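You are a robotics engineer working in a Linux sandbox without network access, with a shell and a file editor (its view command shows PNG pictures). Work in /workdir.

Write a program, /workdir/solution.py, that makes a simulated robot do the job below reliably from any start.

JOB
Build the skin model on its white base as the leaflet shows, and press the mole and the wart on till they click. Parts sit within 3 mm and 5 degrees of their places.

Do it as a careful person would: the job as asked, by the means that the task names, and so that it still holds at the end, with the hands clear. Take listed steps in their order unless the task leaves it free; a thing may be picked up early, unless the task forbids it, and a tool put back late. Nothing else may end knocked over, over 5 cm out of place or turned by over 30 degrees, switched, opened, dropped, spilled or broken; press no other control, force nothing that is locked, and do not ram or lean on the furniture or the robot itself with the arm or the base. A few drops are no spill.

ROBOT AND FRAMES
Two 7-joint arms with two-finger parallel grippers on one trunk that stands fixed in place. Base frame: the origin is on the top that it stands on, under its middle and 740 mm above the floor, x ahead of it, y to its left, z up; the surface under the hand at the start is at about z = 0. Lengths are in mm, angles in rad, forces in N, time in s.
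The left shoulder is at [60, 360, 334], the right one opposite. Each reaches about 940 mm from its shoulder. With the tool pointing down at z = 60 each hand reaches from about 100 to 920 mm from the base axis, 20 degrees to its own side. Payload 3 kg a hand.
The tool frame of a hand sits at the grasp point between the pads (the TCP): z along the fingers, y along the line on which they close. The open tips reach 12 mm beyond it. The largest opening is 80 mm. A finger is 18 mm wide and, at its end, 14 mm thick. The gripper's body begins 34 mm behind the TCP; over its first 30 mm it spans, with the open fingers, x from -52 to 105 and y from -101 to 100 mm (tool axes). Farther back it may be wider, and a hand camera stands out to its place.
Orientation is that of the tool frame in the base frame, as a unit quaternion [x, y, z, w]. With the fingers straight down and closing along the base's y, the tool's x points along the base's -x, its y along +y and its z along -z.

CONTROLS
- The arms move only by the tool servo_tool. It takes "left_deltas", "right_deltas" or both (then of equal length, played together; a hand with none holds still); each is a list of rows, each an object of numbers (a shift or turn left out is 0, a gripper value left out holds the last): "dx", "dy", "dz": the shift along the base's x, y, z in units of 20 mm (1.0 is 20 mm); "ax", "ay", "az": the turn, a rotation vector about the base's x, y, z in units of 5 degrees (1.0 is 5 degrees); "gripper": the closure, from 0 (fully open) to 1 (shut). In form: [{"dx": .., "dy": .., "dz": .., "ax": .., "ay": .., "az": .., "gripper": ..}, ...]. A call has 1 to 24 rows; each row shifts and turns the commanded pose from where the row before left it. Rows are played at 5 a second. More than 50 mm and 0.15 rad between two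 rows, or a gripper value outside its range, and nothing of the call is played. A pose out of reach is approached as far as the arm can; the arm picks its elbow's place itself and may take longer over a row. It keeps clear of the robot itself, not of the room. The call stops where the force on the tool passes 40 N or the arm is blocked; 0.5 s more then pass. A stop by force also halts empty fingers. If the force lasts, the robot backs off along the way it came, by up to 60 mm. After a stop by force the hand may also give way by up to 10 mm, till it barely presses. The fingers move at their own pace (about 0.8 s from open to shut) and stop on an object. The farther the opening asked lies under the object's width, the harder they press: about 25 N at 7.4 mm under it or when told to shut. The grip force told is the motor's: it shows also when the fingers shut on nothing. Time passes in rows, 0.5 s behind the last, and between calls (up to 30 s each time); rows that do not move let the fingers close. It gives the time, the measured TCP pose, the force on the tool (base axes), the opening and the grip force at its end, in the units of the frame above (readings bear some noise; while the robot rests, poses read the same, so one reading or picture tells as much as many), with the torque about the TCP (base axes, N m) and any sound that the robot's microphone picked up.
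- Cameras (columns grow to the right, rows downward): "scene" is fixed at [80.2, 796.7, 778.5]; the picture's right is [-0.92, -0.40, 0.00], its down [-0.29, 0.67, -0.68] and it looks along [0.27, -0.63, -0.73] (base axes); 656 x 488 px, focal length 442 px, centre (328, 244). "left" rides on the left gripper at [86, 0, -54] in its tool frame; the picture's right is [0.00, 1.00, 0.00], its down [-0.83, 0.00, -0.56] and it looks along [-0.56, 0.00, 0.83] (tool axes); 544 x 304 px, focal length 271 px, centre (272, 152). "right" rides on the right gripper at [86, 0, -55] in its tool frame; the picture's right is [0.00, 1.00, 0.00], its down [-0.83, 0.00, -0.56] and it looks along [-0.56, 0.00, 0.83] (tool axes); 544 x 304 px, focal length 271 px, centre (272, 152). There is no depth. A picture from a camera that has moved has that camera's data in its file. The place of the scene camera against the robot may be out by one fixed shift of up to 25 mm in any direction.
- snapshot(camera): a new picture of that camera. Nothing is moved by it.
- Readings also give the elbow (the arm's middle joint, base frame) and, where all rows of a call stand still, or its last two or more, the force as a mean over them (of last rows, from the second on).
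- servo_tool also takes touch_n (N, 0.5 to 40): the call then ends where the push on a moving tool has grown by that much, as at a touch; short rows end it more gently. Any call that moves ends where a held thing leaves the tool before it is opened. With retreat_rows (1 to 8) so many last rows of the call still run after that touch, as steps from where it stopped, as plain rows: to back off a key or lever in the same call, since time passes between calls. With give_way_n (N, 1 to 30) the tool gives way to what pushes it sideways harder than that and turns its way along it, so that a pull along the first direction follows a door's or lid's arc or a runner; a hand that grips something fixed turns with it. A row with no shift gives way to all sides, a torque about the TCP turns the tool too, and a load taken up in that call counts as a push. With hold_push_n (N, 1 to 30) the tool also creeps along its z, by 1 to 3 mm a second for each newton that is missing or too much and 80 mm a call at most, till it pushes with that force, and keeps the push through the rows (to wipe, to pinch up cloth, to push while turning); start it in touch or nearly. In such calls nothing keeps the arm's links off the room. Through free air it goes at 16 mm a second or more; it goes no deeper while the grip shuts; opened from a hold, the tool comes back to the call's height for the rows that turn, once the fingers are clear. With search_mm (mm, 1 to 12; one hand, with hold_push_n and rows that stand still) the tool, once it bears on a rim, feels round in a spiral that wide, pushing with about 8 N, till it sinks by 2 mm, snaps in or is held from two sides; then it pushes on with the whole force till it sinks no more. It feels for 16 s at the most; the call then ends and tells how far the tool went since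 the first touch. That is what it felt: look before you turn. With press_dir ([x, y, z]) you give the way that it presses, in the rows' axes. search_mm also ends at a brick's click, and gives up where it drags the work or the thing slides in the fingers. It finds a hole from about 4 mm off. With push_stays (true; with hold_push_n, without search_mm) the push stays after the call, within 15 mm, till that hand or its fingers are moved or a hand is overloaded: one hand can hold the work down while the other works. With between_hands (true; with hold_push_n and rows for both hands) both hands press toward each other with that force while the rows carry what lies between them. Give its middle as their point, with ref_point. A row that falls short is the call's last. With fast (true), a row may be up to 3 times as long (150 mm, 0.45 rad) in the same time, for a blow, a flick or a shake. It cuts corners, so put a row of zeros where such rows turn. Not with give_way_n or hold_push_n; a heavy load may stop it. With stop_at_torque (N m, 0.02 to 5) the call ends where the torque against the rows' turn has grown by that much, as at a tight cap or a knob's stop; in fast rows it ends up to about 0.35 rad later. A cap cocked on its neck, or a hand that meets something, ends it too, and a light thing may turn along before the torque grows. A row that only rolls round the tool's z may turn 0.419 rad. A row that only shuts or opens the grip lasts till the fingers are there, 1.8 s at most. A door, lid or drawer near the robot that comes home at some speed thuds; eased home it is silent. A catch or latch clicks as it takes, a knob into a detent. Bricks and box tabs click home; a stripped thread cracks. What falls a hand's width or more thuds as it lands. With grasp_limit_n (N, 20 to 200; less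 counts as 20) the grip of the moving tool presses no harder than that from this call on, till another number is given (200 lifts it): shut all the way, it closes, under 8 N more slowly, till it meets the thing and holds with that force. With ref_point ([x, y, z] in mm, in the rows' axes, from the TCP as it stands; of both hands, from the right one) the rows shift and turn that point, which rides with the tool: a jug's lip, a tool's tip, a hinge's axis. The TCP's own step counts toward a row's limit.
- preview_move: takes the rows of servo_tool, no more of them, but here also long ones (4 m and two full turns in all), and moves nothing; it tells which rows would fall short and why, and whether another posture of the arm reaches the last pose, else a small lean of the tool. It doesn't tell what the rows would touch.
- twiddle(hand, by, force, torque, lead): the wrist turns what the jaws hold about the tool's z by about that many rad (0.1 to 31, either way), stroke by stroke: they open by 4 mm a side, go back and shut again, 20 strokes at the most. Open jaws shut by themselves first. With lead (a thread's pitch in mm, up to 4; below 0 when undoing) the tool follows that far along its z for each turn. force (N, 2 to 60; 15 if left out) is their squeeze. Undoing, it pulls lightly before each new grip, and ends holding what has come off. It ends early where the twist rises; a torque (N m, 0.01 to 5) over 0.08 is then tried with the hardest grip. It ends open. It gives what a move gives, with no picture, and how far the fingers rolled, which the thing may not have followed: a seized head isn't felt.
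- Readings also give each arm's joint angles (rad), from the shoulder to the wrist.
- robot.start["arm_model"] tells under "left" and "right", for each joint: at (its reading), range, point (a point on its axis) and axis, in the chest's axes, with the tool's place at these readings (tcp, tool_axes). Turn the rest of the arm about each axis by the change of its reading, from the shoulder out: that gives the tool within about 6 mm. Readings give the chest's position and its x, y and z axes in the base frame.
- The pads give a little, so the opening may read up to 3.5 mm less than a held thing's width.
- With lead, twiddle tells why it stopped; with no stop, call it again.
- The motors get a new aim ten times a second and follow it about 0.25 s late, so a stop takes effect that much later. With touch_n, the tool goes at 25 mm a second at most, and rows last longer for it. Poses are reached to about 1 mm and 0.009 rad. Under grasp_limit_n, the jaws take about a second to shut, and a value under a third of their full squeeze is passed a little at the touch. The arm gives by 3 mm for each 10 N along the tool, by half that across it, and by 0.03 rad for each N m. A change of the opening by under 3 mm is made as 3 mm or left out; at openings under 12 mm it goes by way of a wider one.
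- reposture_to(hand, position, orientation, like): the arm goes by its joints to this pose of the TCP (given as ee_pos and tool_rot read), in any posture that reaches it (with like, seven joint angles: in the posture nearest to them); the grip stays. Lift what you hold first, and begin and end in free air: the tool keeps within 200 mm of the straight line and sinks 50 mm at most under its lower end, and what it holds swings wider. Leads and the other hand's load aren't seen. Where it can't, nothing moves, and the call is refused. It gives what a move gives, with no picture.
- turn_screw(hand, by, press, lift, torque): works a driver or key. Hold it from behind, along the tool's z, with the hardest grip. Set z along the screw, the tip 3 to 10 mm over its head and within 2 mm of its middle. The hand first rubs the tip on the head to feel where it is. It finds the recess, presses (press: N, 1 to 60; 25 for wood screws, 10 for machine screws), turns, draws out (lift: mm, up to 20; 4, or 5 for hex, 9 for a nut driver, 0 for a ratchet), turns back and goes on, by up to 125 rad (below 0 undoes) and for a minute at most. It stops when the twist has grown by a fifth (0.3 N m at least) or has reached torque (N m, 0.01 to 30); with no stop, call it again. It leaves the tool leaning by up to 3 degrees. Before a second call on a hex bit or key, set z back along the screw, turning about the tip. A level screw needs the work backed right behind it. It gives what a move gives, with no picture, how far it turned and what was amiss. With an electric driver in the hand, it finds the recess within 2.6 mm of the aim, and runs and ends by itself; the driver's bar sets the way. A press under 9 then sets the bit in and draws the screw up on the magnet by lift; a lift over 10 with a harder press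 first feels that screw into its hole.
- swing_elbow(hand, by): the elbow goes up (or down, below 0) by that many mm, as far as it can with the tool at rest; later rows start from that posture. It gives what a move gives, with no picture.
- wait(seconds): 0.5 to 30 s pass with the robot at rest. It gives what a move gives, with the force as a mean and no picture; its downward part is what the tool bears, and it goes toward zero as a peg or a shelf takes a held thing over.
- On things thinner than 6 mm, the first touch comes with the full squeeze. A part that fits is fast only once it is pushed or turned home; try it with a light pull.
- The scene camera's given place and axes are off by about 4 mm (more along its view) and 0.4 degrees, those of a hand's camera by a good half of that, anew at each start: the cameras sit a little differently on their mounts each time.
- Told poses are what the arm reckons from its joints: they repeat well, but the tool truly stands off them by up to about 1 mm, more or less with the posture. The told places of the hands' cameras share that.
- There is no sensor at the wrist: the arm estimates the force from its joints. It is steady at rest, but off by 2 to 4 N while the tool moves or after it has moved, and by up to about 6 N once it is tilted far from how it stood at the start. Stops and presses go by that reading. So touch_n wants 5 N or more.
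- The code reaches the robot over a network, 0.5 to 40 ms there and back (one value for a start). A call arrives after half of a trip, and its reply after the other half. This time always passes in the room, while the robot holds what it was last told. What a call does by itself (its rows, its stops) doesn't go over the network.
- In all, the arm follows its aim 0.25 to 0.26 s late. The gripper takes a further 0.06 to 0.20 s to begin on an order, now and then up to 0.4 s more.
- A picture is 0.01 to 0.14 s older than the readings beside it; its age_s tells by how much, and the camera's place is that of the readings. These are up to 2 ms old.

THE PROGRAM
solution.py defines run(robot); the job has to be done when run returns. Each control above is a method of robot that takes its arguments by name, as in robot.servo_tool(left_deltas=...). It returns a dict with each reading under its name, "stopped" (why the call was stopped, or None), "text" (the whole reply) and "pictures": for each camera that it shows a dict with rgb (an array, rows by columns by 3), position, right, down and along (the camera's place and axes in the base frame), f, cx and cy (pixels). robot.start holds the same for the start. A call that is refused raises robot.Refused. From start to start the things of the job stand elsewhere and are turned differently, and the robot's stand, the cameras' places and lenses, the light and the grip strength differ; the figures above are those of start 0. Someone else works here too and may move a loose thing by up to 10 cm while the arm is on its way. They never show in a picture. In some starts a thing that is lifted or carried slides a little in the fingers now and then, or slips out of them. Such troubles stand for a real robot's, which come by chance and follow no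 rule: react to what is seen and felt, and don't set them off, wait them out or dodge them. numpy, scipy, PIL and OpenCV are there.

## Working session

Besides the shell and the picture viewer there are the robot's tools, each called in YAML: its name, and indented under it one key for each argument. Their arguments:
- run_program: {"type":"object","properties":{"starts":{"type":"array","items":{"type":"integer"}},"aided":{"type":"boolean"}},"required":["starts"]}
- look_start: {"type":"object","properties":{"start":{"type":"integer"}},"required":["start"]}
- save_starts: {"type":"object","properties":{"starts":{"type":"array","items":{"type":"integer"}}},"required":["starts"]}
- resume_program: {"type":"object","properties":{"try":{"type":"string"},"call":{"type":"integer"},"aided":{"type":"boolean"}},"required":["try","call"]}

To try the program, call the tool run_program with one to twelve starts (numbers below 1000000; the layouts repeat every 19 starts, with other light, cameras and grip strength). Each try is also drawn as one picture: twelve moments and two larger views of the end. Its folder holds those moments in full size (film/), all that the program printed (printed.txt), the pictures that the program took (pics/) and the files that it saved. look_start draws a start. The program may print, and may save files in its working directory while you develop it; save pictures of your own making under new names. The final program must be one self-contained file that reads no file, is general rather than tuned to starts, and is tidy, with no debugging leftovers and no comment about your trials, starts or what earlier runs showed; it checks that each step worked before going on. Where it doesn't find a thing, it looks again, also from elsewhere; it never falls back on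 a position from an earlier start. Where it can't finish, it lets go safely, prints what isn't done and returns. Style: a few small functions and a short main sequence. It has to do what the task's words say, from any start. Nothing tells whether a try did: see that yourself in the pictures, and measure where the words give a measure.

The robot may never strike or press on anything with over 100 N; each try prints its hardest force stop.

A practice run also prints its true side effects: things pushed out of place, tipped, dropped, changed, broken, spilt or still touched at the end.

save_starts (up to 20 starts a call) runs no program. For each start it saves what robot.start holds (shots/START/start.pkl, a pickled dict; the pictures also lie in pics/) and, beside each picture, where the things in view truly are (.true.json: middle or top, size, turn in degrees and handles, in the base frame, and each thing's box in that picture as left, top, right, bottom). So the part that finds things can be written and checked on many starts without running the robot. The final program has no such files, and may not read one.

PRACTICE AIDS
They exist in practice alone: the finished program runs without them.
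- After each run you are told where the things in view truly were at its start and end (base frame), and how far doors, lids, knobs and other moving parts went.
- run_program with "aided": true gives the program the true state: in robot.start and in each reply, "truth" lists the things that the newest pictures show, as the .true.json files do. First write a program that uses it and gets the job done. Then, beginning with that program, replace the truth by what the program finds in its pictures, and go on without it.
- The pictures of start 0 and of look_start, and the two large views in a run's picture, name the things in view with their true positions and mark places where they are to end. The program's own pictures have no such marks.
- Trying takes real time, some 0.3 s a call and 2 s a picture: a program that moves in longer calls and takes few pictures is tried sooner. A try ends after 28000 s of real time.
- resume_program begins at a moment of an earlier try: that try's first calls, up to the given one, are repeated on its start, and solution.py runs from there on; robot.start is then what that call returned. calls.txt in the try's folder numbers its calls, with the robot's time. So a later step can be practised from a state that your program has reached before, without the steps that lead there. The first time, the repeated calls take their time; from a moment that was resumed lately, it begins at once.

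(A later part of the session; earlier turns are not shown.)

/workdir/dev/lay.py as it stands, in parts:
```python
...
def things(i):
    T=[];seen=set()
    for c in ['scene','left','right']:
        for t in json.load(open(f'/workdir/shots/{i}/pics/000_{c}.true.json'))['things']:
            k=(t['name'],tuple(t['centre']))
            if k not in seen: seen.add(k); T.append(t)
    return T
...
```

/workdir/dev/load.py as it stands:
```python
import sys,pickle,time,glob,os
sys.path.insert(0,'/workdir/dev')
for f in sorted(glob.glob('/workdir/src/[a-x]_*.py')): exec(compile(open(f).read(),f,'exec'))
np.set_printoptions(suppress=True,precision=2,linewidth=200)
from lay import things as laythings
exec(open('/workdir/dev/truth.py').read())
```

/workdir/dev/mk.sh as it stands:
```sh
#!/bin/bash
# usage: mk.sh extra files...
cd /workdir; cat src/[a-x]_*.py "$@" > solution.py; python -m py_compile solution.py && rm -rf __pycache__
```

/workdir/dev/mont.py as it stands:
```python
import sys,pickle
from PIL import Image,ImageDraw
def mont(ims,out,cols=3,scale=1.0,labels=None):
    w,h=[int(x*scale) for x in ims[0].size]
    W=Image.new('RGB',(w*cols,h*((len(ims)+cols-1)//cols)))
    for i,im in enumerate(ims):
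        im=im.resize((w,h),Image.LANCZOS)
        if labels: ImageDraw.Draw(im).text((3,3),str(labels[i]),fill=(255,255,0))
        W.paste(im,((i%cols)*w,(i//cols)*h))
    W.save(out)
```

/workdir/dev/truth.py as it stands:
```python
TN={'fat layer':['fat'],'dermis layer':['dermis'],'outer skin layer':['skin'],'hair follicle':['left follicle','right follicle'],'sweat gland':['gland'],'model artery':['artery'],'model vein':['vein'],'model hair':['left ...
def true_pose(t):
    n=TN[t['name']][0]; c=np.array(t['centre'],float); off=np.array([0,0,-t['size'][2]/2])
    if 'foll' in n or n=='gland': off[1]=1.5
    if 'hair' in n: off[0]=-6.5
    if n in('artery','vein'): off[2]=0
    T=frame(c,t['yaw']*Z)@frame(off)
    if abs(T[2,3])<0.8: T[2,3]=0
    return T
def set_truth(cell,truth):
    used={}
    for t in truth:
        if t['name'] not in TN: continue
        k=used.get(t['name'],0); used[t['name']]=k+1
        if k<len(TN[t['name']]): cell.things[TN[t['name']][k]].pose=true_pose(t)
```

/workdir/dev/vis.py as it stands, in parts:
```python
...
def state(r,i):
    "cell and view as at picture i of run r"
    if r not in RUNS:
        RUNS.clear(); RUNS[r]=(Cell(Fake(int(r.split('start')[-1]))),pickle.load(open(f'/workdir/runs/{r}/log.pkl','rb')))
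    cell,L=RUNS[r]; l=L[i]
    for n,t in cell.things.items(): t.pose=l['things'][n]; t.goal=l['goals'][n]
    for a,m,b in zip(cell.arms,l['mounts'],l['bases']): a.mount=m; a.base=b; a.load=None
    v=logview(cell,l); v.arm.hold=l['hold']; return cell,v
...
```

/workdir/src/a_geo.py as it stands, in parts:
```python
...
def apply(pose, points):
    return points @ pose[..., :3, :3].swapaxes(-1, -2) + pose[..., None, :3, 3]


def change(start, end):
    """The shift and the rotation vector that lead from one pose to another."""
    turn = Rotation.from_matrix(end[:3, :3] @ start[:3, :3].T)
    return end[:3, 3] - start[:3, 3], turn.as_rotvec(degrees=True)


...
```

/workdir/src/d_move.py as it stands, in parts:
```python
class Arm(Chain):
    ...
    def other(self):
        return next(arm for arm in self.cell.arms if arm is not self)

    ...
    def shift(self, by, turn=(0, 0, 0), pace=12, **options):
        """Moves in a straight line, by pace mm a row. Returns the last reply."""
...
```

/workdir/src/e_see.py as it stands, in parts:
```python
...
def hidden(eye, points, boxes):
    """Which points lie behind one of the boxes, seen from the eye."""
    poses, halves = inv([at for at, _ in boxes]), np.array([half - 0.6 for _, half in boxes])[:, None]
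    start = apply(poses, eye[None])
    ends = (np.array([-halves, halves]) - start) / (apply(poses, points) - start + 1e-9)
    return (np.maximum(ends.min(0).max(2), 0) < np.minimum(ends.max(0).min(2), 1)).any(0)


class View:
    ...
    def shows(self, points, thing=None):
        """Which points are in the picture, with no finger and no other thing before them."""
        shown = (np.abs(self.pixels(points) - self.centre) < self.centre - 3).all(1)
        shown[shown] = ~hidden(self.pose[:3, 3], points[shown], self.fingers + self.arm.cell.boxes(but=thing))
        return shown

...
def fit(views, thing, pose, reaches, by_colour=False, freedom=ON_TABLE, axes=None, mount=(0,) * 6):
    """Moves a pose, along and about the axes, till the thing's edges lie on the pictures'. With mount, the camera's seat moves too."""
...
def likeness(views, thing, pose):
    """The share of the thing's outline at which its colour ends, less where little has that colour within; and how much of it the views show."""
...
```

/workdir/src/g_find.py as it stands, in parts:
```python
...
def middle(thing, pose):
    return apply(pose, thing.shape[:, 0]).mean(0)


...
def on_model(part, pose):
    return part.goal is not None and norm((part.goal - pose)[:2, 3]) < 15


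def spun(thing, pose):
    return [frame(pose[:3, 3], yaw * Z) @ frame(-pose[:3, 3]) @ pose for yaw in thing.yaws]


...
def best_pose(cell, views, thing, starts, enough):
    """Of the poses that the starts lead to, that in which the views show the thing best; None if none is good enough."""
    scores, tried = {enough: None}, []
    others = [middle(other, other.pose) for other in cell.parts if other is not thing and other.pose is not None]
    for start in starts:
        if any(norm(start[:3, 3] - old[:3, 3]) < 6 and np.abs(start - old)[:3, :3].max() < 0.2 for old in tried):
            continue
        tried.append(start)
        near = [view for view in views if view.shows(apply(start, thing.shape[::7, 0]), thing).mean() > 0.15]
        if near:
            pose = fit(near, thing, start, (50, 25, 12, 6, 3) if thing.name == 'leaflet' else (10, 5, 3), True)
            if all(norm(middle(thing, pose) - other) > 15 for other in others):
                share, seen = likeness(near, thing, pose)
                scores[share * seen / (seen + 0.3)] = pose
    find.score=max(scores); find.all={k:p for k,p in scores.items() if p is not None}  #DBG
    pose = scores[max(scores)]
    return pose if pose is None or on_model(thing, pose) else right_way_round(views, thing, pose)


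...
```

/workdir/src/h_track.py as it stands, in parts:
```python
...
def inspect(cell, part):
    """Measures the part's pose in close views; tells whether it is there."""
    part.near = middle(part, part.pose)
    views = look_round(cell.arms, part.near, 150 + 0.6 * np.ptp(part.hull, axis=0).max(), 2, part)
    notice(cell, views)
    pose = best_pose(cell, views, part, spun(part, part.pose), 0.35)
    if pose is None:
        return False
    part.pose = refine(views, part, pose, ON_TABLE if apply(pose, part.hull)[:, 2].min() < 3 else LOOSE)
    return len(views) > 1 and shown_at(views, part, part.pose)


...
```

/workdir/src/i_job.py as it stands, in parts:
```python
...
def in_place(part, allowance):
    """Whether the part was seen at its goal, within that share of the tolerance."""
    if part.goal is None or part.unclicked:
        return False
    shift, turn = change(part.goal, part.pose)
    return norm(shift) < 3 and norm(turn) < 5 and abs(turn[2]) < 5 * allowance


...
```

```bash
cd /workdir && cat dev/t7.py dev/vis.py dev/show.py && cat runs/017_start3/dbg.txt | cut -c1-200 | tail -90; ls runs/017_start3
```

```text
# replay inspect pairs and holds
exec(open('/workdir/dev/vis.py').read())
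exec(open('/workdir/dev/z_dbg.py').read().split('def terr')[1].join(['def terr','']).split('def hook')[0])
r=sys.argv[1]; state(r,0); L=RUNS[r][1]; i=0; ref=None
while i<len(L):
    l=L[i]
    if l['tag'].startswith('inspect') and i+1<len(L) and L[i+1]['tag']==l['tag']:
        cell,v0=state(r,i); cell,v1=state(r,i+1); part=cell.things[l['part']]; views=[v0,v1]; i+=1
        pose=best_pose(cell,views,part,spun(part,part.pose),0.35)
        if pose is None: print(i,part.name,'NONE')
        elif part.goal is not None:
            p=refine(views,part,pose,ON_TABLE if apply(pose,part.hull)[:,2].min()<3 else LOOSE)
            print(i,part.name,'%.2f'%find.score,shown_at(views,part,p),terr(part,p,l['truth']),*change(part.goal,p))
    elif l['hold'] is not None:
        cell,v=state(r,i); arm=v.arm; arm.look=lambda v=v:v; arm.load=cell.things[l['part']]
        if L[i-1]['hold'] is None: arm.first_hold=l['hold']; arm.first_seen=seen_hold(arm)
        else: print(i,'    hold',l['part'],*change(arm.first_hold,seen_hold(arm)@inv(arm.first_seen)@arm.first_hold))
    i+=1
exec(open('/workdir/dev/load.py').read())
from PIL import Image
from mont import mont
class Fake:
    class Refused(Exception): pass
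    def __init__(s,i): s.start=pickle.load(open(f'/workdir/shots/{i%19}/start.pkl','rb'))
def logview(cell,l):
    arm=cell.arms[l['hand']=='right']
    cell.now[arm.side+'_ee_pos']=l['pose'][:3,3]; cell.now[arm.side+'_tool_rot']=Rotation.from_matrix(l['pose'][:3,:3]).as_quat(); cell.now[arm.side+'_finger_gap']=l['gap']
    v=View(arm,l['pic']); v.log=l; return v
PAL=np.array([dict(table=(90,120,150),white=(255,255,255),beige=(220,190,120),brown=(110,50,20),black=(0,0,0),yellow=(255,230,0),orange=(255,120,0),pink=(255,140,170),purple=(160,0,200),teal=(0,200,170),red=(255,0,0),blue=(0,0,255))[c[0]] for c in COLOURS],np.uint8)
def overlay(v,items,s=2,cls=False,gain=1.3):
    im=cv2.resize(PAL[(v.colours[...,None]==np.array([c[0] for c in COLOURS])).argmax(2)] if cls else np.clip(v.log['pic']['rgb']*gain,0,255).astype(np.uint8),None,fx=s,fy=s,interpolation=cv2.INTER_NEAREST if cls else cv2.INTER_CUBIC)
    for th,pose,*c in items:
        if pose is None or th.shape is None: continue
        P,S=v.outline(th,pose,th.shape if th.marks is None else np.vstack([th.shape,th.marks]))
        for u in (v.pixels(P)+.5)*s-.5: im[int(round(u[1])),int(round(u[0]))]=c[0] if c else (0,255,0)
    return Image.fromarray(im)
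def loadrun(r):
    r=glob.glob(f'/workdir/runs/{r}')[0]; L=pickle.load(open(r+'/log.pkl','rb')); n=int(r.split('start')[-1]); cell=Cell(Fake(n))
    seen={}
    for t in [t for l in L for t in l['truth'] or []]+laythings(n%19): seen[(t['name'],tuple(t['centre']))]=t
    return cell,L,list(seen.values())
def err(th,pose,truth):
    c=[true_pose(t) for t in truth if t['name'] in TN and th.name in TN[t['name']]]
    if not c: return None
    T=min(c,key=lambda T:norm(T[:3,3]-pose[:3,3])); d,w=change(T,pose); y=w[2]
    if th.name in('artery','vein'): y=(np.degrees(np.arctan2(pose[1,1],pose[0,1])-np.arctan2(T[1,1],T[0,1]))+90)%180-90
    if th.name in('mole','wart','tub'): y=0
    return np.r_[T[:3,:3].T@d if th.name not in('mole','wart') else d,y]
LAY=pickle.load(open('/workdir/dev/layouts.pkl','rb'))
RUNS={}
def state(r,i):
    "cell and view as at picture i of run r"
    if r not in RUNS:
        RUNS.clear(); RUNS[r]=(Cell(Fake(int(r.split('start')[-1]))),pickle.load(open(f'/workdir/runs/{r}/log.pkl','rb')))
    cell,L=RUNS[r]; l=L[i]
    for n,t in cell.things.items(): t.pose=l['things'][n]; t.goal=l['goals'][n]
    for a,m,b in zip(cell.arms,l['mounts'],l['bases']): a.mount=m; a.base=b; a.load=None
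    v=logview(cell,l); v.arm.hold=l['hold']; return cell,v
def believed(cell,v):
    th=cell.things[v.log['part']]; return th,(v.log['pose']@v.log['hold'] if v.log['hold'] is not None else th.pose)
# usage: show.py run i,j,k [crop] [cls]
exec(open('/workdir/dev/vis.py').read())
ims=[];lab=[]; crop=int(sys.argv[2]); cls=int(sys.argv[3]); cols=int(sys.argv[4])
for spec in sys.argv[1].split('+'):
  r,ii=spec.split(':')
  for i in map(int,ii.split(',')):
    cell,v=state(r,i); th,P=believed(cell,v) if v.log['part'] else (None,None)
    for c in range(cls+1):
        s=(3 if crop<70 else 2) if crop else 1
        im=overlay(v,[(th,P)] if crop else [(t,t.pose) for t in cell.things.values()],s,c==1)
        if crop:
            u=np.clip(v.pixels(middle(th,P)[None])[0],crop,np.array([544,304])-crop)*s; im=im.crop((int(u[0]-crop*s),int(u[1]-crop*s),int(u[0]+crop*s),int(u[1]+crop*s)))
        ims.append(im); lab.append(f"{r[4:]} {i} {v.log['part']} "+('%.2f %.2f'%likeness([v],th,P) if P is not None else ''))
mont(ims,'/workdir/v/m.png',cols,min(1,1600/cols/ims[0].size[0]),lab)
 103 #21 c65 survey fat [241.7 262.4   0. ] err [-1.3  1.4  0.   0.4] tilt 0/0
 103 #21 c65 survey artery [ 483.1 -220.5   20. ] err [ 1.1  0.5 -0.   0.8] tilt 9/0
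 103 #21 c65 survey vein [ 481.6 -266.2   20. ] err [ 0.6 -0.2 -0.  -0.5] tilt 9/0
 103 #21 c65 survey dermis [ 481.3 -462.7    0. ] err [ 1.3 -0.7  0.  -0.5] tilt 0/0
 103 #21 c65 survey left follicle [ 407.4 -281.2    0. ] err [-0.2  0.4  0.   0.3] tilt 0/0
 103 #21 c65 survey gland [365.2 372.2   0. ] err [-0.2  0.8  0.  -2.2] tilt 0/0
 103 #21 c65 survey right follicle [385.1 552.2   0. ] err [1.  0.5 0.  0.9] tilt 0/0
 103 #21 c65 survey skin [420.6 258.1   0. ] err [0.6 1.1 0.  0. ] tilt 0/0
 103 #21 c65 survey left hair [ 476.9 -358.8    8. ] err [-0.9  0.3 -0.  -5.5] tilt 2/0
 103 #21 c65 survey right hair [ 478.6 -315.5    8. ] err [-1.  -0.1 -0.  -1.7] tilt 2/0
 103 #21 c65 survey mole [353.9 235.3   0. ] err [-0.1  1.3  0.   0. ] tilt 0/0
 103 #21 c65 survey wart [424.4 -87.    0. ] err [ 1.4 -1.   0.   0. ] tilt 0/0
 103 #21 c65 survey leaflet [661.5 -14.4   0. ] err [ 4.5 -3.4  0.   0.2] tilt 0/0
 103 #21 c65 survey tub [ 753.3 -556.6    0. ] err [ 4.3 -6.6  0.   0. ] tilt 0/0
 103 #21 c65 survey base [275.9  49.9   0.1] err [-0.1 -0.2  0.1  0.2] tilt 0/0
 103 #21 c65 survey rest [ 479.9 -287.7   -0. ] err [-0.1 -0.7 -0.  -0.7] tilt 0/0
 103 #21 c65 gauge left err [-0.1 -0.2  0.1  0.2] tilt 0/0 mount [-1.1 -1.6  0.1] [ 0.1  0.2 -0.1]
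 103 #21 c65 gauge right err [ 0.  -0.3  0.2  0.2] tilt 0/0 mount [ 1.5 -1.3 -2.6] [ 0.   0.2 -0.3]
 133 #22 c76 refused reposture_to it found no way there; nothing moved
 140 #23 c82 inspect fat True 0.86 [243.  260.9   0. ] err [-0.  -0.1  0.   0.4] tilt 0/0
 140 #23 c82 choose fat right 2.8 [ 8.  0. 26.] [ 0.  0. -1.] 
 145 #23 c84 refused reposture_to it found no way there; nothing moved
 151 #24 c90   confirm err [-0.2 -0.3  0.   0.5] tilt 0/0
 153 #25 c92   confirm err [-0.1 -0.6  0.   0.5] tilt 0/0
 157 #26 c96   confirm err [ 0.1 -0.6  0.   0.6] tilt 0/0
 162 #27 c100   hold err [ 0.7 -0.9  1.2  0.4] tilt 0/0 gap 49.8 slid [-0.6  0.3 -1.5] [-0.1 -0.5 -0.1]
 166 #28 c103   hold err [-0.8 -0.6  1.1  0.6] tilt 0/1 gap 49.8 slid [-0.5  0.2 -1.5] [ 0.2 -0.6 -0.3]
 181 #28 c109   lower True 0.7 [-2.6 -2.7  6.7]
 195 #30 c117 inspect fat True 0.82 [284.4  50.2  18.4] err [ 0.4 -0.8  0.4  0. ] tilt 0/0 off goal [0.4 0.5 0.2] [-0.1 -0.1 -0.2]
 195 #30 c117 DONE fat
 200 #32 c121 inspect artery True 0.74 [ 489.7 -214.4    7. ] err [  7.7   6.6 -13.   -0.2] tilt 9/0
 200 #32 c121 TROUBLE in choose no way to bring the artery to its place
 217 #34 c125 inspect artery True 0.70 [ 482.5 -221.    19.9] err [ 0.5 -0.  -0.1  0. ] tilt 9/0
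 217 #34 c125 choose artery right 4.3 [ 0.  0. 10.] [ 0.  0. -1.] 
 222 #35 c128   confirm err [ 0.4 -0.2 -0.1 -0.5] tilt 9/0
 223 #36 c130   confirm err [-0.1 -0.6 -0.1 -0.7] tilt 9/0
 228 #37 c135   confirm err [ 0.3 -1.  -0.1 -1.1] tilt 9/0
 233 #38 c139   hold err [ 0.1 -3.1 -1.9 -0.6] tilt 9/1 gap 49.0 slid [-2.3 -0.   2.2] [ 0.2  0.4 -0.2]
 243 #39 c143   hold err [-0.1 -3.7 -2.5  0.3] tilt 9/0 gap 49.0 slid [-3.3 -0.2  2.9] [ 0.6  0.5 -0.2]
 249 #39 c146   lower True -0.4 [ 0.4 -0.9  0.2]
 258 #41 c154 inspect artery True 0.66 [284.4  70.7  48.4] err [0.4 0.7 0.4 0.1] tilt 9/0 off goal [0.5 1.  0.2] [ 0.  -0.2 -0.1]
 258 #41 c154 DONE artery
 265 #43 c160 inspect vein True 0.86 [ 480.6 -266.    20. ] err [-0.4  0.  -0.   0.2] tilt 9/1
 265 #43 c160 choose vein right 3.6 [ 1.5 -0.   6.8] [-0.2  0.  -1. ] 
 271 #44 c164   confirm err [-0.8  0.  -0.  -1.2] tilt 9/1
 272 #45 c166   confirm err [-0.5 -0.5 -0.  -1.8] tilt 9/1
 278 #46 c171   confirm err [-0.6 -1.5 -0.  -2.5] tilt 9/1
 283 #47 c175   hold err [-0.4 -3.3 -0.6 -1.6] tilt 9/1 gap 49.2 slid [-1.9  0.1  0.2] [-0.5  0.1 -0.2]
 290 #48 c180   hold err [-0.9  4.6 -2.  -0.7] tilt 3/13 gap 49.2 slid [-3.6  0.1  1.7] [-0.3  1.3 -0.2]
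 296 #48 c185   lower True -0.2 [-0.3 -0.4  0.4]
 305 #50 c193 inspect vein True 0.68 [283.7  30.3  48.6] err [-0.3 -0.7  0.6  0.5] tilt 45/12 off goal [-0.4  0.6  0.4] [-0.   0.9  0.3]
 305 #50 c193 DONE vein
 312 #52 c198 inspect dermis True 0.84 [ 480.2 -462.    -0. ] err [ 0.2  0.  -0.   0.2] tilt 0/0
 312 #52 c198 choose dermis right 3.6 [20.  0. 34.] [ 0.  0. -1.] 
 318 #53 c201   confirm err [ 0.1  0.1 -0.   0.1] tilt 0/0
 320 #54 c203   confirm err [-0.4 -0.2 -0.   0.1] tilt 0/0
 325 #55 c209   confirm err [ 0.3  0.1 -0.  -0.2] tilt 0/0
 331 #56 c213   hold err [-0.  -0.5  1.   0. ] tilt 0/0 gap 50.0 slid [-0.3  0.2 -1.3] [ 0.1 -0.1 -0. ]
 338 #57 c218   hold err [-0.3 -0.8  1.   0.3] tilt 0/0 gap 50.0 slid [-0.3  0.1 -1.8] [ 0.3 -0.1 -0.2]
 352 #57 c224   lower True 1.1 [-2.  -1.6  8.2]
 364 #59 c231 inspect dermis True 0.73 [284.4  50.4  48.5] err [-0.4 -0.6  0.5  0.2] tilt 0/0 off goal [0.5 0.7 0.3] [ 0.1  0.3 -0. ]
 364 #59 c231 DONE dermis
 372 #61 c237 inspect left follicle True 0.85 [ 407.7 -281.4    0. ] err [0.  0.2 0.  0.2] tilt 0/0
 372 #61 c237 choose left follicle right 3.2 [ 0.  0. 38.] [ 0.  0. -1.] 
 376 #62 c240   confirm err [-0.3  0.1  0.   1. ] tilt 0/0
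 378 #63 c242   confirm err [0.5 0.6 0.  1. ] tilt 0/0
 384 #64 c248   confirm err [0.9 0.5 0.  1. ] tilt 0/0
 388 #65 c252   hold err [ 1.   0.3  0.1 -0.4] tilt 0/2 gap 28.3 slid [-0.   0.  -0.1] [-0.1 -1.6  0.2]
 394 #66 c256   hold err [-0.4  0.   1.   0.3] tilt 2/3 gap 28.3 slid [-0.2  0.2 -0.2] [-0.2 -4.8  0.2]
 402 #66 c260   lower True 2.4 [-0.9  0.4  8.4]
 410 #68 c267 inspect left follicle True 0.38 [273.1  91.   58.3] err [ 0.8  1.   0.3 -0.7] tilt 0/1 off goal [1.2 1.3 0. ] [-0.1  0.6  0. ]
 410 #68 c267 DONE left follicle
 418 #70 c273 inspect gland True 0.78 [365.9 371.4   0. ] err [ 0.6 -0.   0.  -0.6] tilt 0/0
 418 #70 c273 choose gland right 2.8 [ 0.  0. 38.] [ 0.  0. -1.] 
 423 #71 c276   confirm err [ 0.3 -0.2  0.  -0.5] tilt 0/0
 424 #72 c278   confirm err [ 0.2 -0.3  0.  -0.9] tilt 0/0
 429 #73 c283   confirm err [ 0.1 -1.4  0.  -0.7] tilt 0/0
 434 #74 c287   hold err [-0.1 -0.6  0.2  0.3] tilt 0/5 gap 27.9 slid [-2.2  0.1  0. ] [-0.1 -5.2 -0.4]
 441 #75 c292   hold err [-0.3  0.2  0.8  0.5] tilt 5/2 gap 27.9 slid [-2.3 -0.4 -0.2] [ 0.6 -6.5 -0.5]
 451 #75 c297   lower True 2.6 [-1.8 -1.2 11.3]
 460 #77 c304 inspect gland False 0.19 [272.2  49.6  58.2] err [-0.3 -0.4  0.2  0.2] tilt 0/0 off goal [0. 0. 0.] [0. 0. 0.]
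 473 #82 c314 inspect gland False 0.27 [272.2  49.6  58.2] err [-0.3 -0.4  0.2  0.2] tilt 0/0 off goal [0. 0. 0.] [0. 0. 0.]
 487 #87 c324 inspect gland False 0.11 [272.2  49.6  58.2] err [-0.3 -0.4  0.2  0.2] tilt 0/0 off goal [0. 0. 0.] [0. 0. 0.]
 531 #99 c359 inspect gland False 0.26 [272.2  49.6  58.2] err [-0.3 -0.4  0.2  0.2] tilt 0/0 off goal [0. 0. 0.] [0. 0. 0.]
 572 #111 c393 inspect gland False 0.34 [272.2  49.6  58.2] err [-0.3 -0.4  0.2  0.2] tilt 0/0 off goal [0. 0. 0.] [0. 0. 0.]
 572 #111 c393 TROUBLE in locate the gland is not to be found
 572 #111 c393 end cpu 55
calls.txt
dbg.txt
film
film.png
log.pkl
pics
printed.txt
solution.py
```

```bash
cd /workdir && export OMP_NUM_THREADS=1 && python dev/show.py 017_start3:67,68,76,77,81,82 60 1 4; python dev/t7.py 017_start3
```

```text
28     hold fat [ 0.03 -0.23 -0.07] [ 0.   -0.17  0.  ]
30 fat 0.82 True err [ 0.33 -0.77  0.31  0.08] tilt 0/0 [0.35 0.47 0.1 ] [-0.22 -0.04 -0.16]
39     hold artery [-0.01  0.04 -0.17] [-0. -0. -0.]
41 artery 0.66 True err [0.3  0.64 0.03 0.31] tilt 9/0 [ 0.38  0.95 -0.2 ] [ 0.   -0.15  0.07]
48     hold vein [0.09 0.   0.19] [-0.    0.04 -0.  ]
50 vein 0.69 True err [-0.1  -0.6   0.29  0.33] tilt 45/12 [-0.18  0.71  0.09] [0.   0.31 0.08]
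57     hold dermis [ 0.3  -0.2   0.02] [-0.    0.41  0.  ]
59 dermis 0.73 True err [-0.47 -0.62  0.42  0.24] tilt 0/0 [0.4  0.72 0.21] [ 0.05  0.33 -0.01]
66     hold left follicle [-0.02  0.1   0.07] [-0.   -0.03  0.  ]
68 left follicle 0.75 True err [  3.95   1.08   0.17 179.25] tilt 0/0 [ 1.44  1.41 -0.08] [  -0.22   -0.06 -180.  ]
75     hold gland [-0.2  -0.32  0.15] [-0.  -0.2  0. ]
77 gland NONE
82 gland NONE
87 gland NONE
99 gland NONE
111 gland NONE
```

View /workdir/v/m.png

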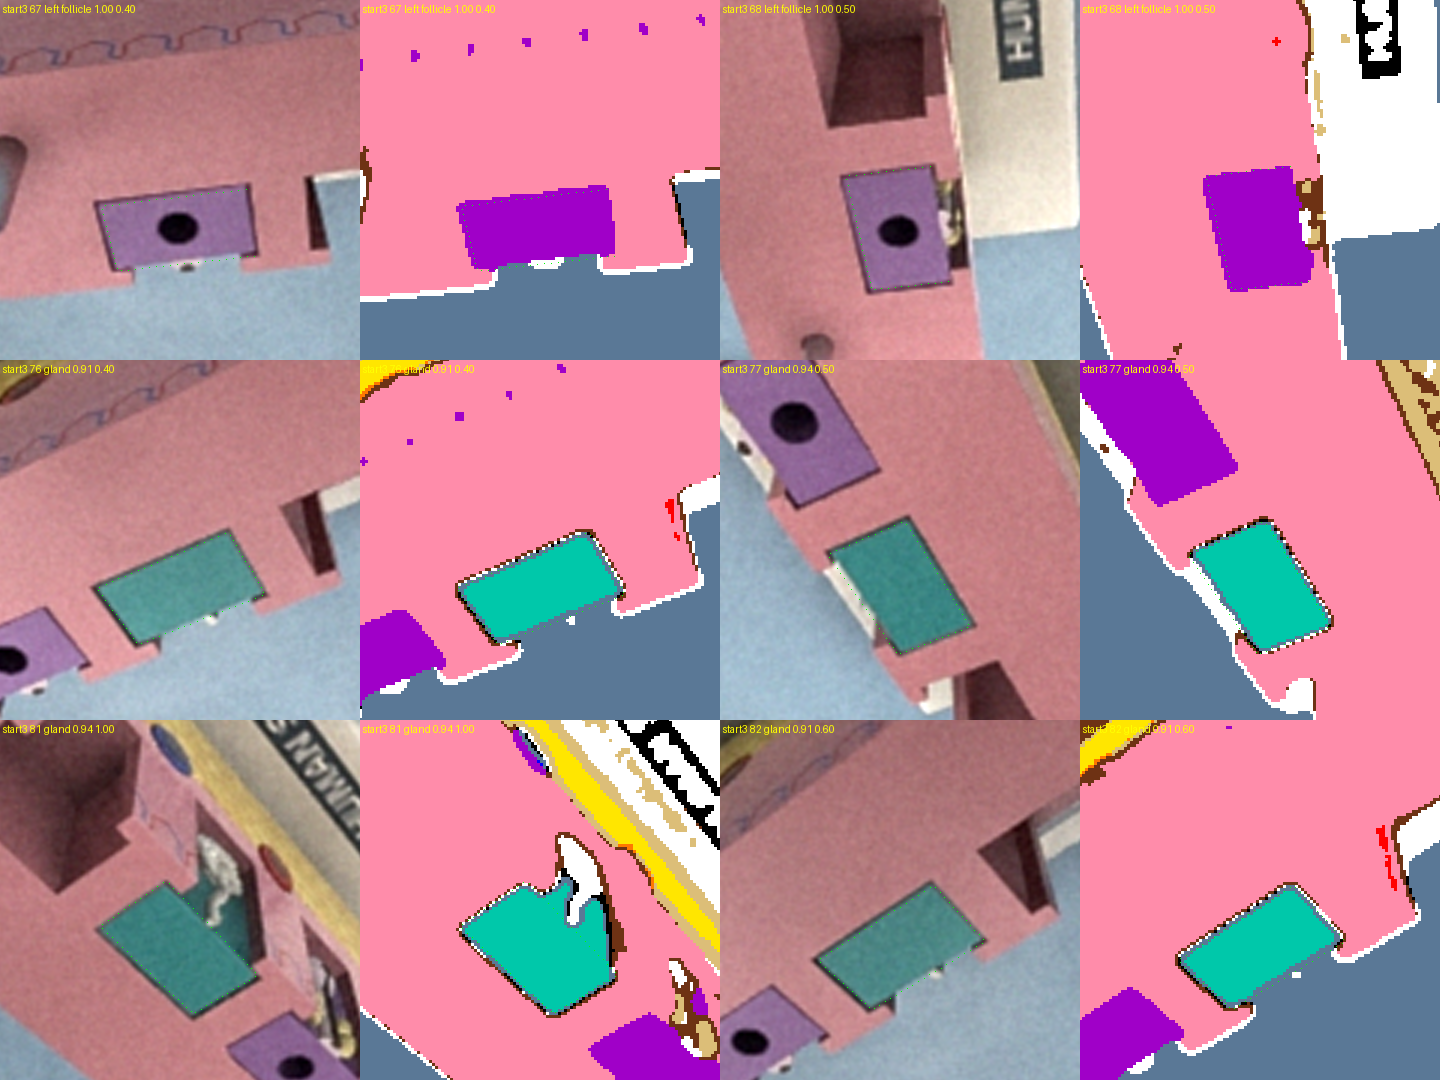

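```bash
cd /workdir && export OMP_NUM_THREADS=1 && python - <<'E'
import re
p='src/g_find.py'; s=open(p).read()
s=s.replace("thing).mean() > 0.15]","thing).mean() > 0.06]")
open(p,'w').write(s)
p='src/h_track.py'; s=open(p).read()
s=s.replace("""    pose = best_pose(cell, views, part, spun(part, part.pose), 0.35)
""","""    pose = best_pose(cell, views, part, [part.pose] if part.stances and on_model(part, part.pose) else spun(part, part.pose), 0.35)
""")
open(p,'w').write(s)
p='src/i_job.py'; s=open(p).read()
s=s.replace("return norm(shift) < 3 and norm(turn) < 5","return norm(shift[:2]) < 3 and abs(shift[2]) < 3 and norm(turn) < 5")
open(p,'w').write(s)
p='dev/t7.py'; s=open(p).read()
s=s.replace("spun(part,part.pose),0.35)","[part.pose] if part.stances and on_model(part, part.pose) else spun(part,part.pose),0.35)")
open(p,'w').write(s)
E
bash dev/mk.sh dev/truth.py dev/z_dbg.py; cat dev/load.py; python dev/t7.py 017_start3; python dev/t7.py 017_start8
```

```text
import sys,pickle,time,glob,os
sys.path.insert(0,'/workdir/dev')
for f in sorted(glob.glob('/workdir/src/[a-x]_*.py')): exec(compile(open(f).read(),f,'exec'))
np.set_printoptions(suppress=True,precision=2,linewidth=200)
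from lay import things as laythings
exec(open('/workdir/dev/truth.py').read())
28     hold fat [ 0.03 -0.23 -0.07] [ 0.   -0.17  0.  ]
30 fat 0.82 True err [ 0.33 -0.77  0.31  0.08] tilt 0/0 [0.35 0.47 0.1 ] [-0.22 -0.04 -0.16]
39     hold artery [-0.01  0.04 -0.17] [-0. -0. -0.]
41 artery 0.66 True err [0.3  0.64 0.03 0.31] tilt 9/0 [ 0.38  0.95 -0.2 ] [ 0.   -0.15  0.07]
48     hold vein [0.09 0.   0.19] [-0.    0.04 -0.  ]
50 vein 0.68 True err [-0.1  -0.59  0.29  0.33] tilt 45/12 [-0.18  0.71  0.09] [0.   0.31 0.09]
57     hold dermis [ 0.3  -0.2   0.02] [-0.    0.41  0.  ]
59 dermis 0.73 True err [-0.47 -0.62  0.42  0.24] tilt 0/0 [0.4  0.72 0.21] [ 0.05  0.33 -0.01]
66     hold left follicle [-0.02  0.1   0.07] [-0.   -0.03  0.  ]
68 left follicle 0.75 True err [ 0.95  1.07  0.17 -0.76] tilt 0/0 [ 1.42  1.44 -0.08] [-0.05  0.14 -0.  ]
75     hold gland [-0.2  -0.32  0.15] [-0.  -0.2  0. ]
77 gland NONE
82 gland NONE
87 gland NONE
99 gland NONE
111 gland NONE
28     hold fat [-0.01  0.05 -0.05] [-0.   -0.01  0.  ]
30 fat 0.85 True err [ 0.4  -0.45  0.53  0.21] tilt 0/0 [0.42 0.48 0.44] [-0.08 -0.22 -0.03]
37     hold artery [ 0.05 -0.    0.19] [0.   0.01 0.  ]
39 artery 0.78 True err [ 0.09 -0.89 -0.72  0.65] tilt 29/12 [ 0.37  0.19 -0.72] [ 0.01 -0.05  0.77]
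46     hold vein [ 0.35 -0.01 -0.43] [0.   0.03 0.  ]
48 vein 0.84 True err [ 0.31 -0.45 -0.96  0.52] tilt 9/24 [ 2.17  0.5  -1.04] [-0.02  0.18  0.28]
55     hold dermis [-0.07 -0.33 -0.07] [-0.   -0.19  0.  ]
57 dermis 0.82 True err [-0.58 -0.81  0.48  0.08] tilt 0/0 [-0.33 -0.8   0.47] [-0.17  0.09  0.21]
64     hold left follicle [ 0.    0.09 -0.22] [ 0.   -0.02 -0.  ]
65     hold left follicle [-0.05  0.15 -0.29] [ 0.  -0.1 -0. ]
67 left follicle 0.75 True err [ 0.14 -0.2   0.25  0.88] tilt 0/0 [ 0.68 -0.18  0.23] [-0.13  0.01  0.  ]
74     hold gland [-0.12 -0.27 -0.12] [ 0.   -0.14 -0.  ]
75     hold gland [-0.11 -0.29  0.09] [ 0.   -0.11  0.  ]
76     hold gland [-0.11 -0.13 -0.21] [ 0.   -0.16 -0.  ]
77     hold gland [-0.11 -0.41 -0.24] [-0.   -0.17  0.  ]
78     hold gland [-0.1  -0.21 -0.08] [ 0.   -0.13 -0.  ]
79     hold gland [-0.12 -0.11 -0.32] [ 0.   -0.19 -0.  ]
80     hold gland [-0.14 -0.19  0.02] [ 0.   -0.18 -0.  ]
81     hold gland [-0.11 -0.17 -0.44] [ 0.  -0.2 -0. ]
82     hold gland [-0.11 -0.2   0.01] [ 0.   -0.14 -0.  ]
83     hold gland [-0.11 -0.28 -0.4 ] [ 0.   -0.19  0.  ]
84     hold gland [-0.06 -0.14  0.15] [-0.   -0.07  0.  ]
91     hold gland [-0.25 -0.09  0.04] [-0.  -0.3  0. ]
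93 gland NONE
99 right follicle NONE
104     hold right follicle [-0.   -0.02 -0.11] [ 0.   -0.06 -0.  ]
106 right follicle NONE
108 right follicle 0.77 True err [  4.2   -0.04   1.09 179.9 ] tilt 0/0 [0.94 0.06 1.07] [  -0.12    0.24 -179.98]
110 right follicle 0.85 True err [  4.23  -0.46   1.44 179.81] tilt 0/0 [ 0.89 -0.34  1.43] [  0.57  -0.32 179.93]
112 right follicle 0.81 True err [  4.12   0.1    1.35 179.95] tilt 0/0 [0.78 0.25 1.34] [  -0.55    0.46 -179.93]
114 right follicle 0.75 True err [  4.16   0.24   1.5  179.8 ] tilt 0/0 [0.83 0.36 1.49] [  0.51  -0.34 179.92]
116 right follicle 0.73 True err [  3.88   0.25   1.01 179.81] tilt 0/0 [0.52 0.36 1.  ] [  0.67  -0.25 179.93]
118 right follicle 0.75 True err [  3.62   0.25   0.65 179.85] tilt 0/0 [0.25 0.23 0.64] [  0.68   0.45 179.97]
```

```bash
cd /workdir && export OMP_NUM_THREADS=1 && cat > dev/t8.py <<'E'
exec(open('/workdir/dev/vis.py').read())
r='017_start3'
cell,v0=state(r,76); cell,v1=state(r,77); part=cell.things['gland']; views=[v0,v1]; start=part.pose
print([view.shows(apply(start, part.shape[::7, 0]), part).mean() for view in views])
p=start
for reach in (10,5,3):
    p=fit(views,part,p,(reach,),True); print(*change(start,p),likeness(views,part,p))
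E
python dev/t8.py
```

```text
[np.float64(0.2631578947368421), np.float64(0.2631578947368421)]
[1.3 0.  0. ] [-0.   -0.   -0.23] (np.float64(0.9375), np.float64(0.9))
[ 1.3  -0.03  0.  ] [ 0.   -0.   -0.27] (np.float64(0.9375), np.float64(0.9))
[ 1.29 -0.1   0.  ] [-0.   -0.   -0.31] (np.float64(0.9375), np.float64(0.9))
```

```bash
cd /workdir && export OMP_NUM_THREADS=1 && python - <<'E'
p='src/g_find.py'; s=open(p).read()
s=s.replace("    others = [middle(other, other.pose) for other in cell.parts if other is not thing and other.pose is not None]","    twins = [middle(twin, twin.pose) for twin in cell.parts if twin is not thing and twin.colours == thing.colours and twin.pose is not None]")
s=s.replace("if all(norm(middle(thing, pose) - other) > 15 for other in others):","if all(norm(middle(thing, pose) - twin) > 15 for twin in twins):")
s=s.replace("thing).mean() > 0.06]","thing).mean() > 0.1]")
open(p,'w').write(s)
E
bash dev/mk.sh dev/truth.py dev/z_dbg.py; python dev/t7.py 017_start3 | tail -5; grep -n "gland" runs/017_start8/dbg.txt | head; sed -n '/choose gland/,/DONE gland/p' runs/017_start8/dbg.txt | cut -c1-190 | head -60
```

```text
77 gland 0.70 False err [ 0.55 -0.41 -0.52 -0.25] tilt 0/0 [ 0.88 -0.02 -0.74] [ 0.07  0.03 -0.5 ]
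82 gland 0.81 False err [ 0.36 -0.19 -0.58  0.82] tilt 0/0 [ 0.71  0.22 -0.79] [ 0.03 -0.    0.57]
87 gland 0.71 False err [ 0.4  -0.32 -0.72  0.94] tilt 0/0 [ 0.73  0.06 -0.94] [-0.04  0.03  0.7 ]
99 gland 0.71 False err [ 0.3  -0.26 -0.55  0.59] tilt 0/0 [ 0.66  0.15 -0.77] [ 0.07 -0.04  0.34]
111 gland 0.73 False err [ 0.29 -0.43 -0.54  1.14] tilt 0/0 [ 0.65  0.01 -0.75] [ 0.09 -0.04  0.89]
6: 103 #21 c68 survey gland [368.4 354.2   0. ] err [ 0.9 -0.1  0.  -7. ] tilt 0/0
74: 419 #69 c281 inspect gland True 0.77 [367.1 354.7   0. ] err [-0.4  0.3  0.  -0.3] tilt 0/0
75: 419 #69 c281 choose gland right 3.7 [ 0.  0. 38.] [ 0.  0. -1.] 
119: 538 #83 c375 TROUBLE in put the gland does not go in
122: 565 #86 c393 inspect gland True 0.76 [368.1 354.7   0. ] err [ 0.7 -0.7  0.  -0.1] tilt 0/0
123: 565 #86 c393 choose gland right 3.3 [ 0.  0. 38.] [ 0.  0. -1.] 
131: 610 #93 c427 inspect gland True 0.52 [272.9 -50.6  59.8] err [ 1.5 -0.6  1.8  0.1] tilt 0/0 off goal [ 0.7 -0.6  1.7] [-0.1  0.1 -0.1]
132: 610 #93 c427 DONE gland
 419 #69 c281 choose gland right 3.7 [ 0.  0. 38.] [ 0.  0. -1.] 
 435 #70 c291   confirm err [-0.3  0.1  0.   0.1] tilt 0/0
 437 #71 c293   confirm err [ 0.4  0.6  0.  -0.4] tilt 0/0
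 441 #72 c297   confirm err [ 0.7  0.6  0.  -0.4] tilt 0/0
 446 #73 c301   hold err [ 0.8 -0.2 -0.1 -0.2] tilt 0/5 gap 27.8 slid [-2.  -0.  -0.2] [ 0.1 -5.1 -0.1]
 453 #74 c306   hold err [ 0.7 -0.   1.   0.2] tilt 5/2 gap 27.8 slid [-1.9 -0.4 -0.9] [ 0.5 -6.6 -0.1]
 462 #74 c312 stop sink stopped in row 8 (right hand): the force on the tool changed by as much as was asked; the commanded pose now l [(array([275. , -49.7, 116.1]), array([ 0.4,  0.4, -0.1
 462 #74 c312   lower False 7.9 [ 0.4  0.4 -0.1]
 465 #75 c315   hold err [ 0.2 -0.4  1.   0.1] tilt 7/1 gap 27.8 slid [-2.2 -0.4 -0.9] [ 0.4 -7.7  0. ]
 470 #75 c318 stop sink stopped in row 6 (right hand): the force on the tool changed by as much as was asked; the commanded pose now l [(array([275.6, -49.8, 117.7]), array([ 1.5, -0.8,  0.5
 472 #75 c319 stop sink stopped in row 3 (right hand): the force on the tool changed by as much as was asked; the commanded pose now l [(array([275.6, -49.9, 117.7]), array([ 1.3, -0.2,  0.2
 472 #75 c319   lower False 9.5 [ 1.3 -0.2  0.2]
 474 #76 c322   hold err [ 1.  -0.2  1.1  0.4] tilt 7/1 gap 27.8 slid [-2.4 -0.1 -1.1] [ 0.1 -8.  -0.2]
 479 #76 c325 stop sink stopped in row 5 (right hand): the force on the tool changed by as much as was asked; the commanded pose now l [(array([276.6, -49.7, 118.1]), array([0.8, 1.4, 1. ]))
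 481 #76 c326 stop sink stopped in row 3 (right hand): the force on the tool changed by as much as was asked; the commanded pose now l [(array([276.6, -49.7, 118.1]), array([0.4, 0.9, 1.6]))
 481 #76 c326   lower False 10.1 [0.4 0.9 1.6]
 483 #77 c329   hold err [ 0.9 -0.   1.4  0.3] tilt 8/1 gap 27.8 slid [-2.  -0.6 -1.4] [ 0.6 -7.8  0. ]
 487 #77 c331 stop sink stopped in row 13 (right hand): the force on the tool changed by as much as was asked; the commanded pose now  [(array([273.9, -49.8, 129.3]), array([1.6, 0.4, 1.3]))
 489 #77 c332 stop sink stopped in row 6 (right hand): the force on the tool changed by as much as was asked; the commanded pose now l [(array([274. , -49.8, 129.2]), array([ 1. , -0.7,  1.1
 489 #77 c332   lower False 21.5 [ 1.  -0.7  1.1]
 490 #78 c335   hold err [ 0.8 -0.1  0.5  0.4] tilt 7/1 gap 27.8 slid [-2.1 -0.3 -1.2] [ 0.2 -8.1 -0.2]
 496 #78 c338 stop sink stopped in row 5 (right hand): the force on the tool changed by as much as was asked; the commanded pose now l [(array([275.9, -48.6, 118.1]), array([ 2.2, -1.3,  1.8
 497 #78 c339 stop sink stopped in row 3 (right hand): the force on the tool changed by as much as was asked; the commanded pose now l [(array([276. , -48.6, 118.1]), array([ 1.7, -1.7,  1.5
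 497 #78 c339   lower False 10.2 [ 1.7 -1.7  1.5]
 499 #79 c342   hold err [0.4 0.3 1.1 0.8] tilt 8/0 gap 27.8 slid [-2.3 -0.1 -1.3] [ 0.  -8.2 -0.3]
 502 #79 c344 stop sink stopped in row 7 (right hand): the force on the tool changed by as much as was asked; the commanded pose now l [(array([274.8, -51.4, 130.7]), array([ 1.4, -0.5,  1.1
 504 #79 c345 stop sink stopped in row 6 (right hand): the force on the tool changed by as much as was asked; the commanded pose now l [(array([275. , -51.1, 130.6]), array([ 1.2, -1.1,  0.7
 504 #79 c345   lower False 22.9 [ 1.2 -1.1  0.7]
 505 #80 c348   hold err [0.6 0.4 0.6 0.6] tilt 8/0 gap 27.8 slid [-2.1 -0.2 -1.1] [ 0.2 -8.1 -0.6]
 511 #80 c351 stop sink stopped in row 5 (right hand): the force on the tool changed by as much as was asked; the commanded pose now l [(array([276.6, -48.5, 118. ]), array([ 0.6, -1.9,  1.3
 512 #80 c352 stop sink stopped in row 3 (right hand): the force on the tool changed by as much as was asked; the commanded pose now l [(array([276.7, -48.5, 118. ]), array([ 0.8, -0.9,  0.6
 512 #80 c352   lower False 10.1 [ 0.8 -0.9  0.6]
 514 #81 c355   hold err [0.3 0.4 1.3 0.4] tilt 8/0 gap 27.8 slid [-2.3 -0.1 -1.4] [ 0.2 -8.  -0.6]
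 518 #81 c358 stop sink stopped in row 10 (right hand): the force on the tool changed by as much as was asked; the commanded pose now  [(array([274. , -51.7, 130.7]), array([ 1.2, -0.8,  0.7
 520 #81 c359 stop sink stopped in row 7 (right hand): the force on the tool changed by as much as was asked; the commanded pose now l [(array([274.1, -51.9, 130.7]), array([ 0.9, -0.2,  0.8
 520 #81 c359   lower False 23.0 [ 0.9 -0.2  0.8]
 522 #82 c362   hold err [-0.1 -0.4  1.   0.3] tilt 8/0 gap 27.8 slid [-1.7 -0.2 -1.2] [ 0.3 -7.8 -0.5]
 525 #82 c364 stop sink stopped in row 10 (right hand): the force on the tool changed by as much as was asked; the commanded pose now  [(array([277.7, -51.5, 130.4]), array([-0.5, -0.1,  0.7
 527 #82 c365 stop sink stopped in row 7 (right hand): the force on the tool changed by as much as was asked; the commanded pose now l [(array([277.8, -51.1, 130.1]), array([ 0.5,  0. , -0.7
 527 #82 c365   lower False 22.3 [ 0.5  0.  -0.7]
 529 #83 c368   hold err [ 0.3 -0.1  1.3  0.3] tilt 7/0 gap 27.8 slid [-1.9 -0.3 -1.5] [ 0.4 -7.7 -0.6]
 534 #83 c372 stop sink stopped in row 13 (right hand): the force on the tool changed by as much as was asked; the commanded pose now  [(array([273.9, -48. , 129.2]), array([ 1.5,  0.8, -1. 
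 536 #83 c373 stop sink stopped in row 6 (right hand): the force on the tool changed by as much as was asked; the commanded pose now l [(array([274.1, -48. , 129.1]), array([ 1.7,  0.2, -0.8
 536 #83 c373   lower False 21.5 [ 1.7  0.2 -0.8]
 538 #83 c375 TROUBLE in put the gland does not go in
 546 #84 c380   hold err [-0.2 -0.2  1.5  0.9] tilt 7/0 gap 27.8 slid [-1.2 -0.4 -1.4] [ 0.5 -7.8 -0.4]
 556 #84 c386   lower True 2.0 [-1.3 -2.6  6.7]
 565 #86 c393 inspect gland True 0.76 [368.1 354.7   0. ] err [ 0.7 -0.7  0.  -0.1] tilt 0/0
 565 #86 c393 choose gland right 3.3 [ 0.  0. 38.] [ 0.  0. -1.] 
 570 #87 c396   confirm err [-0.  -0.4  0.   0.8] tilt 0/0
 571 #88 c398   confirm err [-0.1 -0.5  0.   0.9] tilt 0/0
 577 #89 c404   confirm err [-0.6 -0.7  0.   0.8] tilt 0/0
 582 #90 c408   hold err [-0.8 -0.4  1.2 -0.1] tilt 0/5 gap 27.8 slid [-2.1  0.1 -0.5] [-0.  -4.2 -0.1]
 589 #91 c413   hold err [ 0.2  0.1  1.6 -0.1] tilt 5/1 gap 27.8 slid [-1.3  0.  -1.1] [ 0.  -5.5 -0.3]
 596 #91 c418 stop sink stopped in row 5 (right hand): the force on the tool changed by as much as was asked; the commanded pose now l [(array([269.5, -50. , 115.1]), array([ 0.3, -0.6,  0.4
 600 #91 c420   lower True -0.0 [3.1 1.  4. ]
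 610 #93 c427 inspect gland True 0.52 [272.9 -50.6  59.8] err [ 1.5 -0.6  1.8  0.1] tilt 0/0 off goal [ 0.7 -0.6  1.7] [-0.1  0.1 -0.1]
 610 #93 c427 DONE gland
```

```bash
cd /workdir && export OMP_NUM_THREADS=1 && sed -i 's/np.array(\[half - 0.6 for _, half in boxes\])/np.array([half - (0.6, 0.6, 1.8) for _, half in boxes])/' src/e_see.py && bash dev/mk.sh dev/truth.py dev/z_dbg.py; python dev/t7.py 017_start3 | grep -v hold
```

```text
30 fat 0.82 True err [ 0.33 -0.77  0.31  0.08] tilt 0/0 [0.34 0.47 0.1 ] [-0.22 -0.03 -0.16]
41 artery 0.66 True err [0.31 0.61 0.03 0.41] tilt 9/0 [ 0.4   0.92 -0.2 ] [ 0.03 -0.15  0.17]
50 vein 0.56 True err [-0.09 -0.71  0.4   0.18] tilt 45/12 [-0.17  0.6   0.2 ] [ 0.    0.23 -0.07]
59 dermis 0.73 True err [-0.48 -0.63  0.42  0.24] tilt 0/0 [0.39 0.71 0.21] [ 0.05  0.35 -0.01]
68 left follicle 0.75 True err [ 0.95  1.    0.21 -0.69] tilt 0/0 [ 1.42  1.38 -0.04] [-0.01  0.14  0.06]
77 gland 0.68 True err [ 0.48 -0.82  0.01 -0.11] tilt 0/0 [ 0.78 -0.43 -0.21] [ 0.04  0.16 -0.35]
82 gland 0.77 True err [ 0.63 -0.38 -0.    0.43] tilt 0/0 [ 0.97  0.05 -0.22] [0.14 0.02 0.18]
87 gland 0.68 True err [ 0.48 -0.46 -0.15  0.57] tilt 0/0 [ 0.82 -0.04 -0.37] [0.12 0.01 0.32]
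99 gland 0.68 True err [ 0.74 -0.42  0.17  0.74] tilt 0/0 [ 1.09  0.03 -0.04] [0.19 0.01 0.49]
111 gland 0.69 True err [ 0.66 -0.34  0.1   0.63] tilt 0/0 [ 1.    0.11 -0.11] [0.2  0.01 0.39]
```

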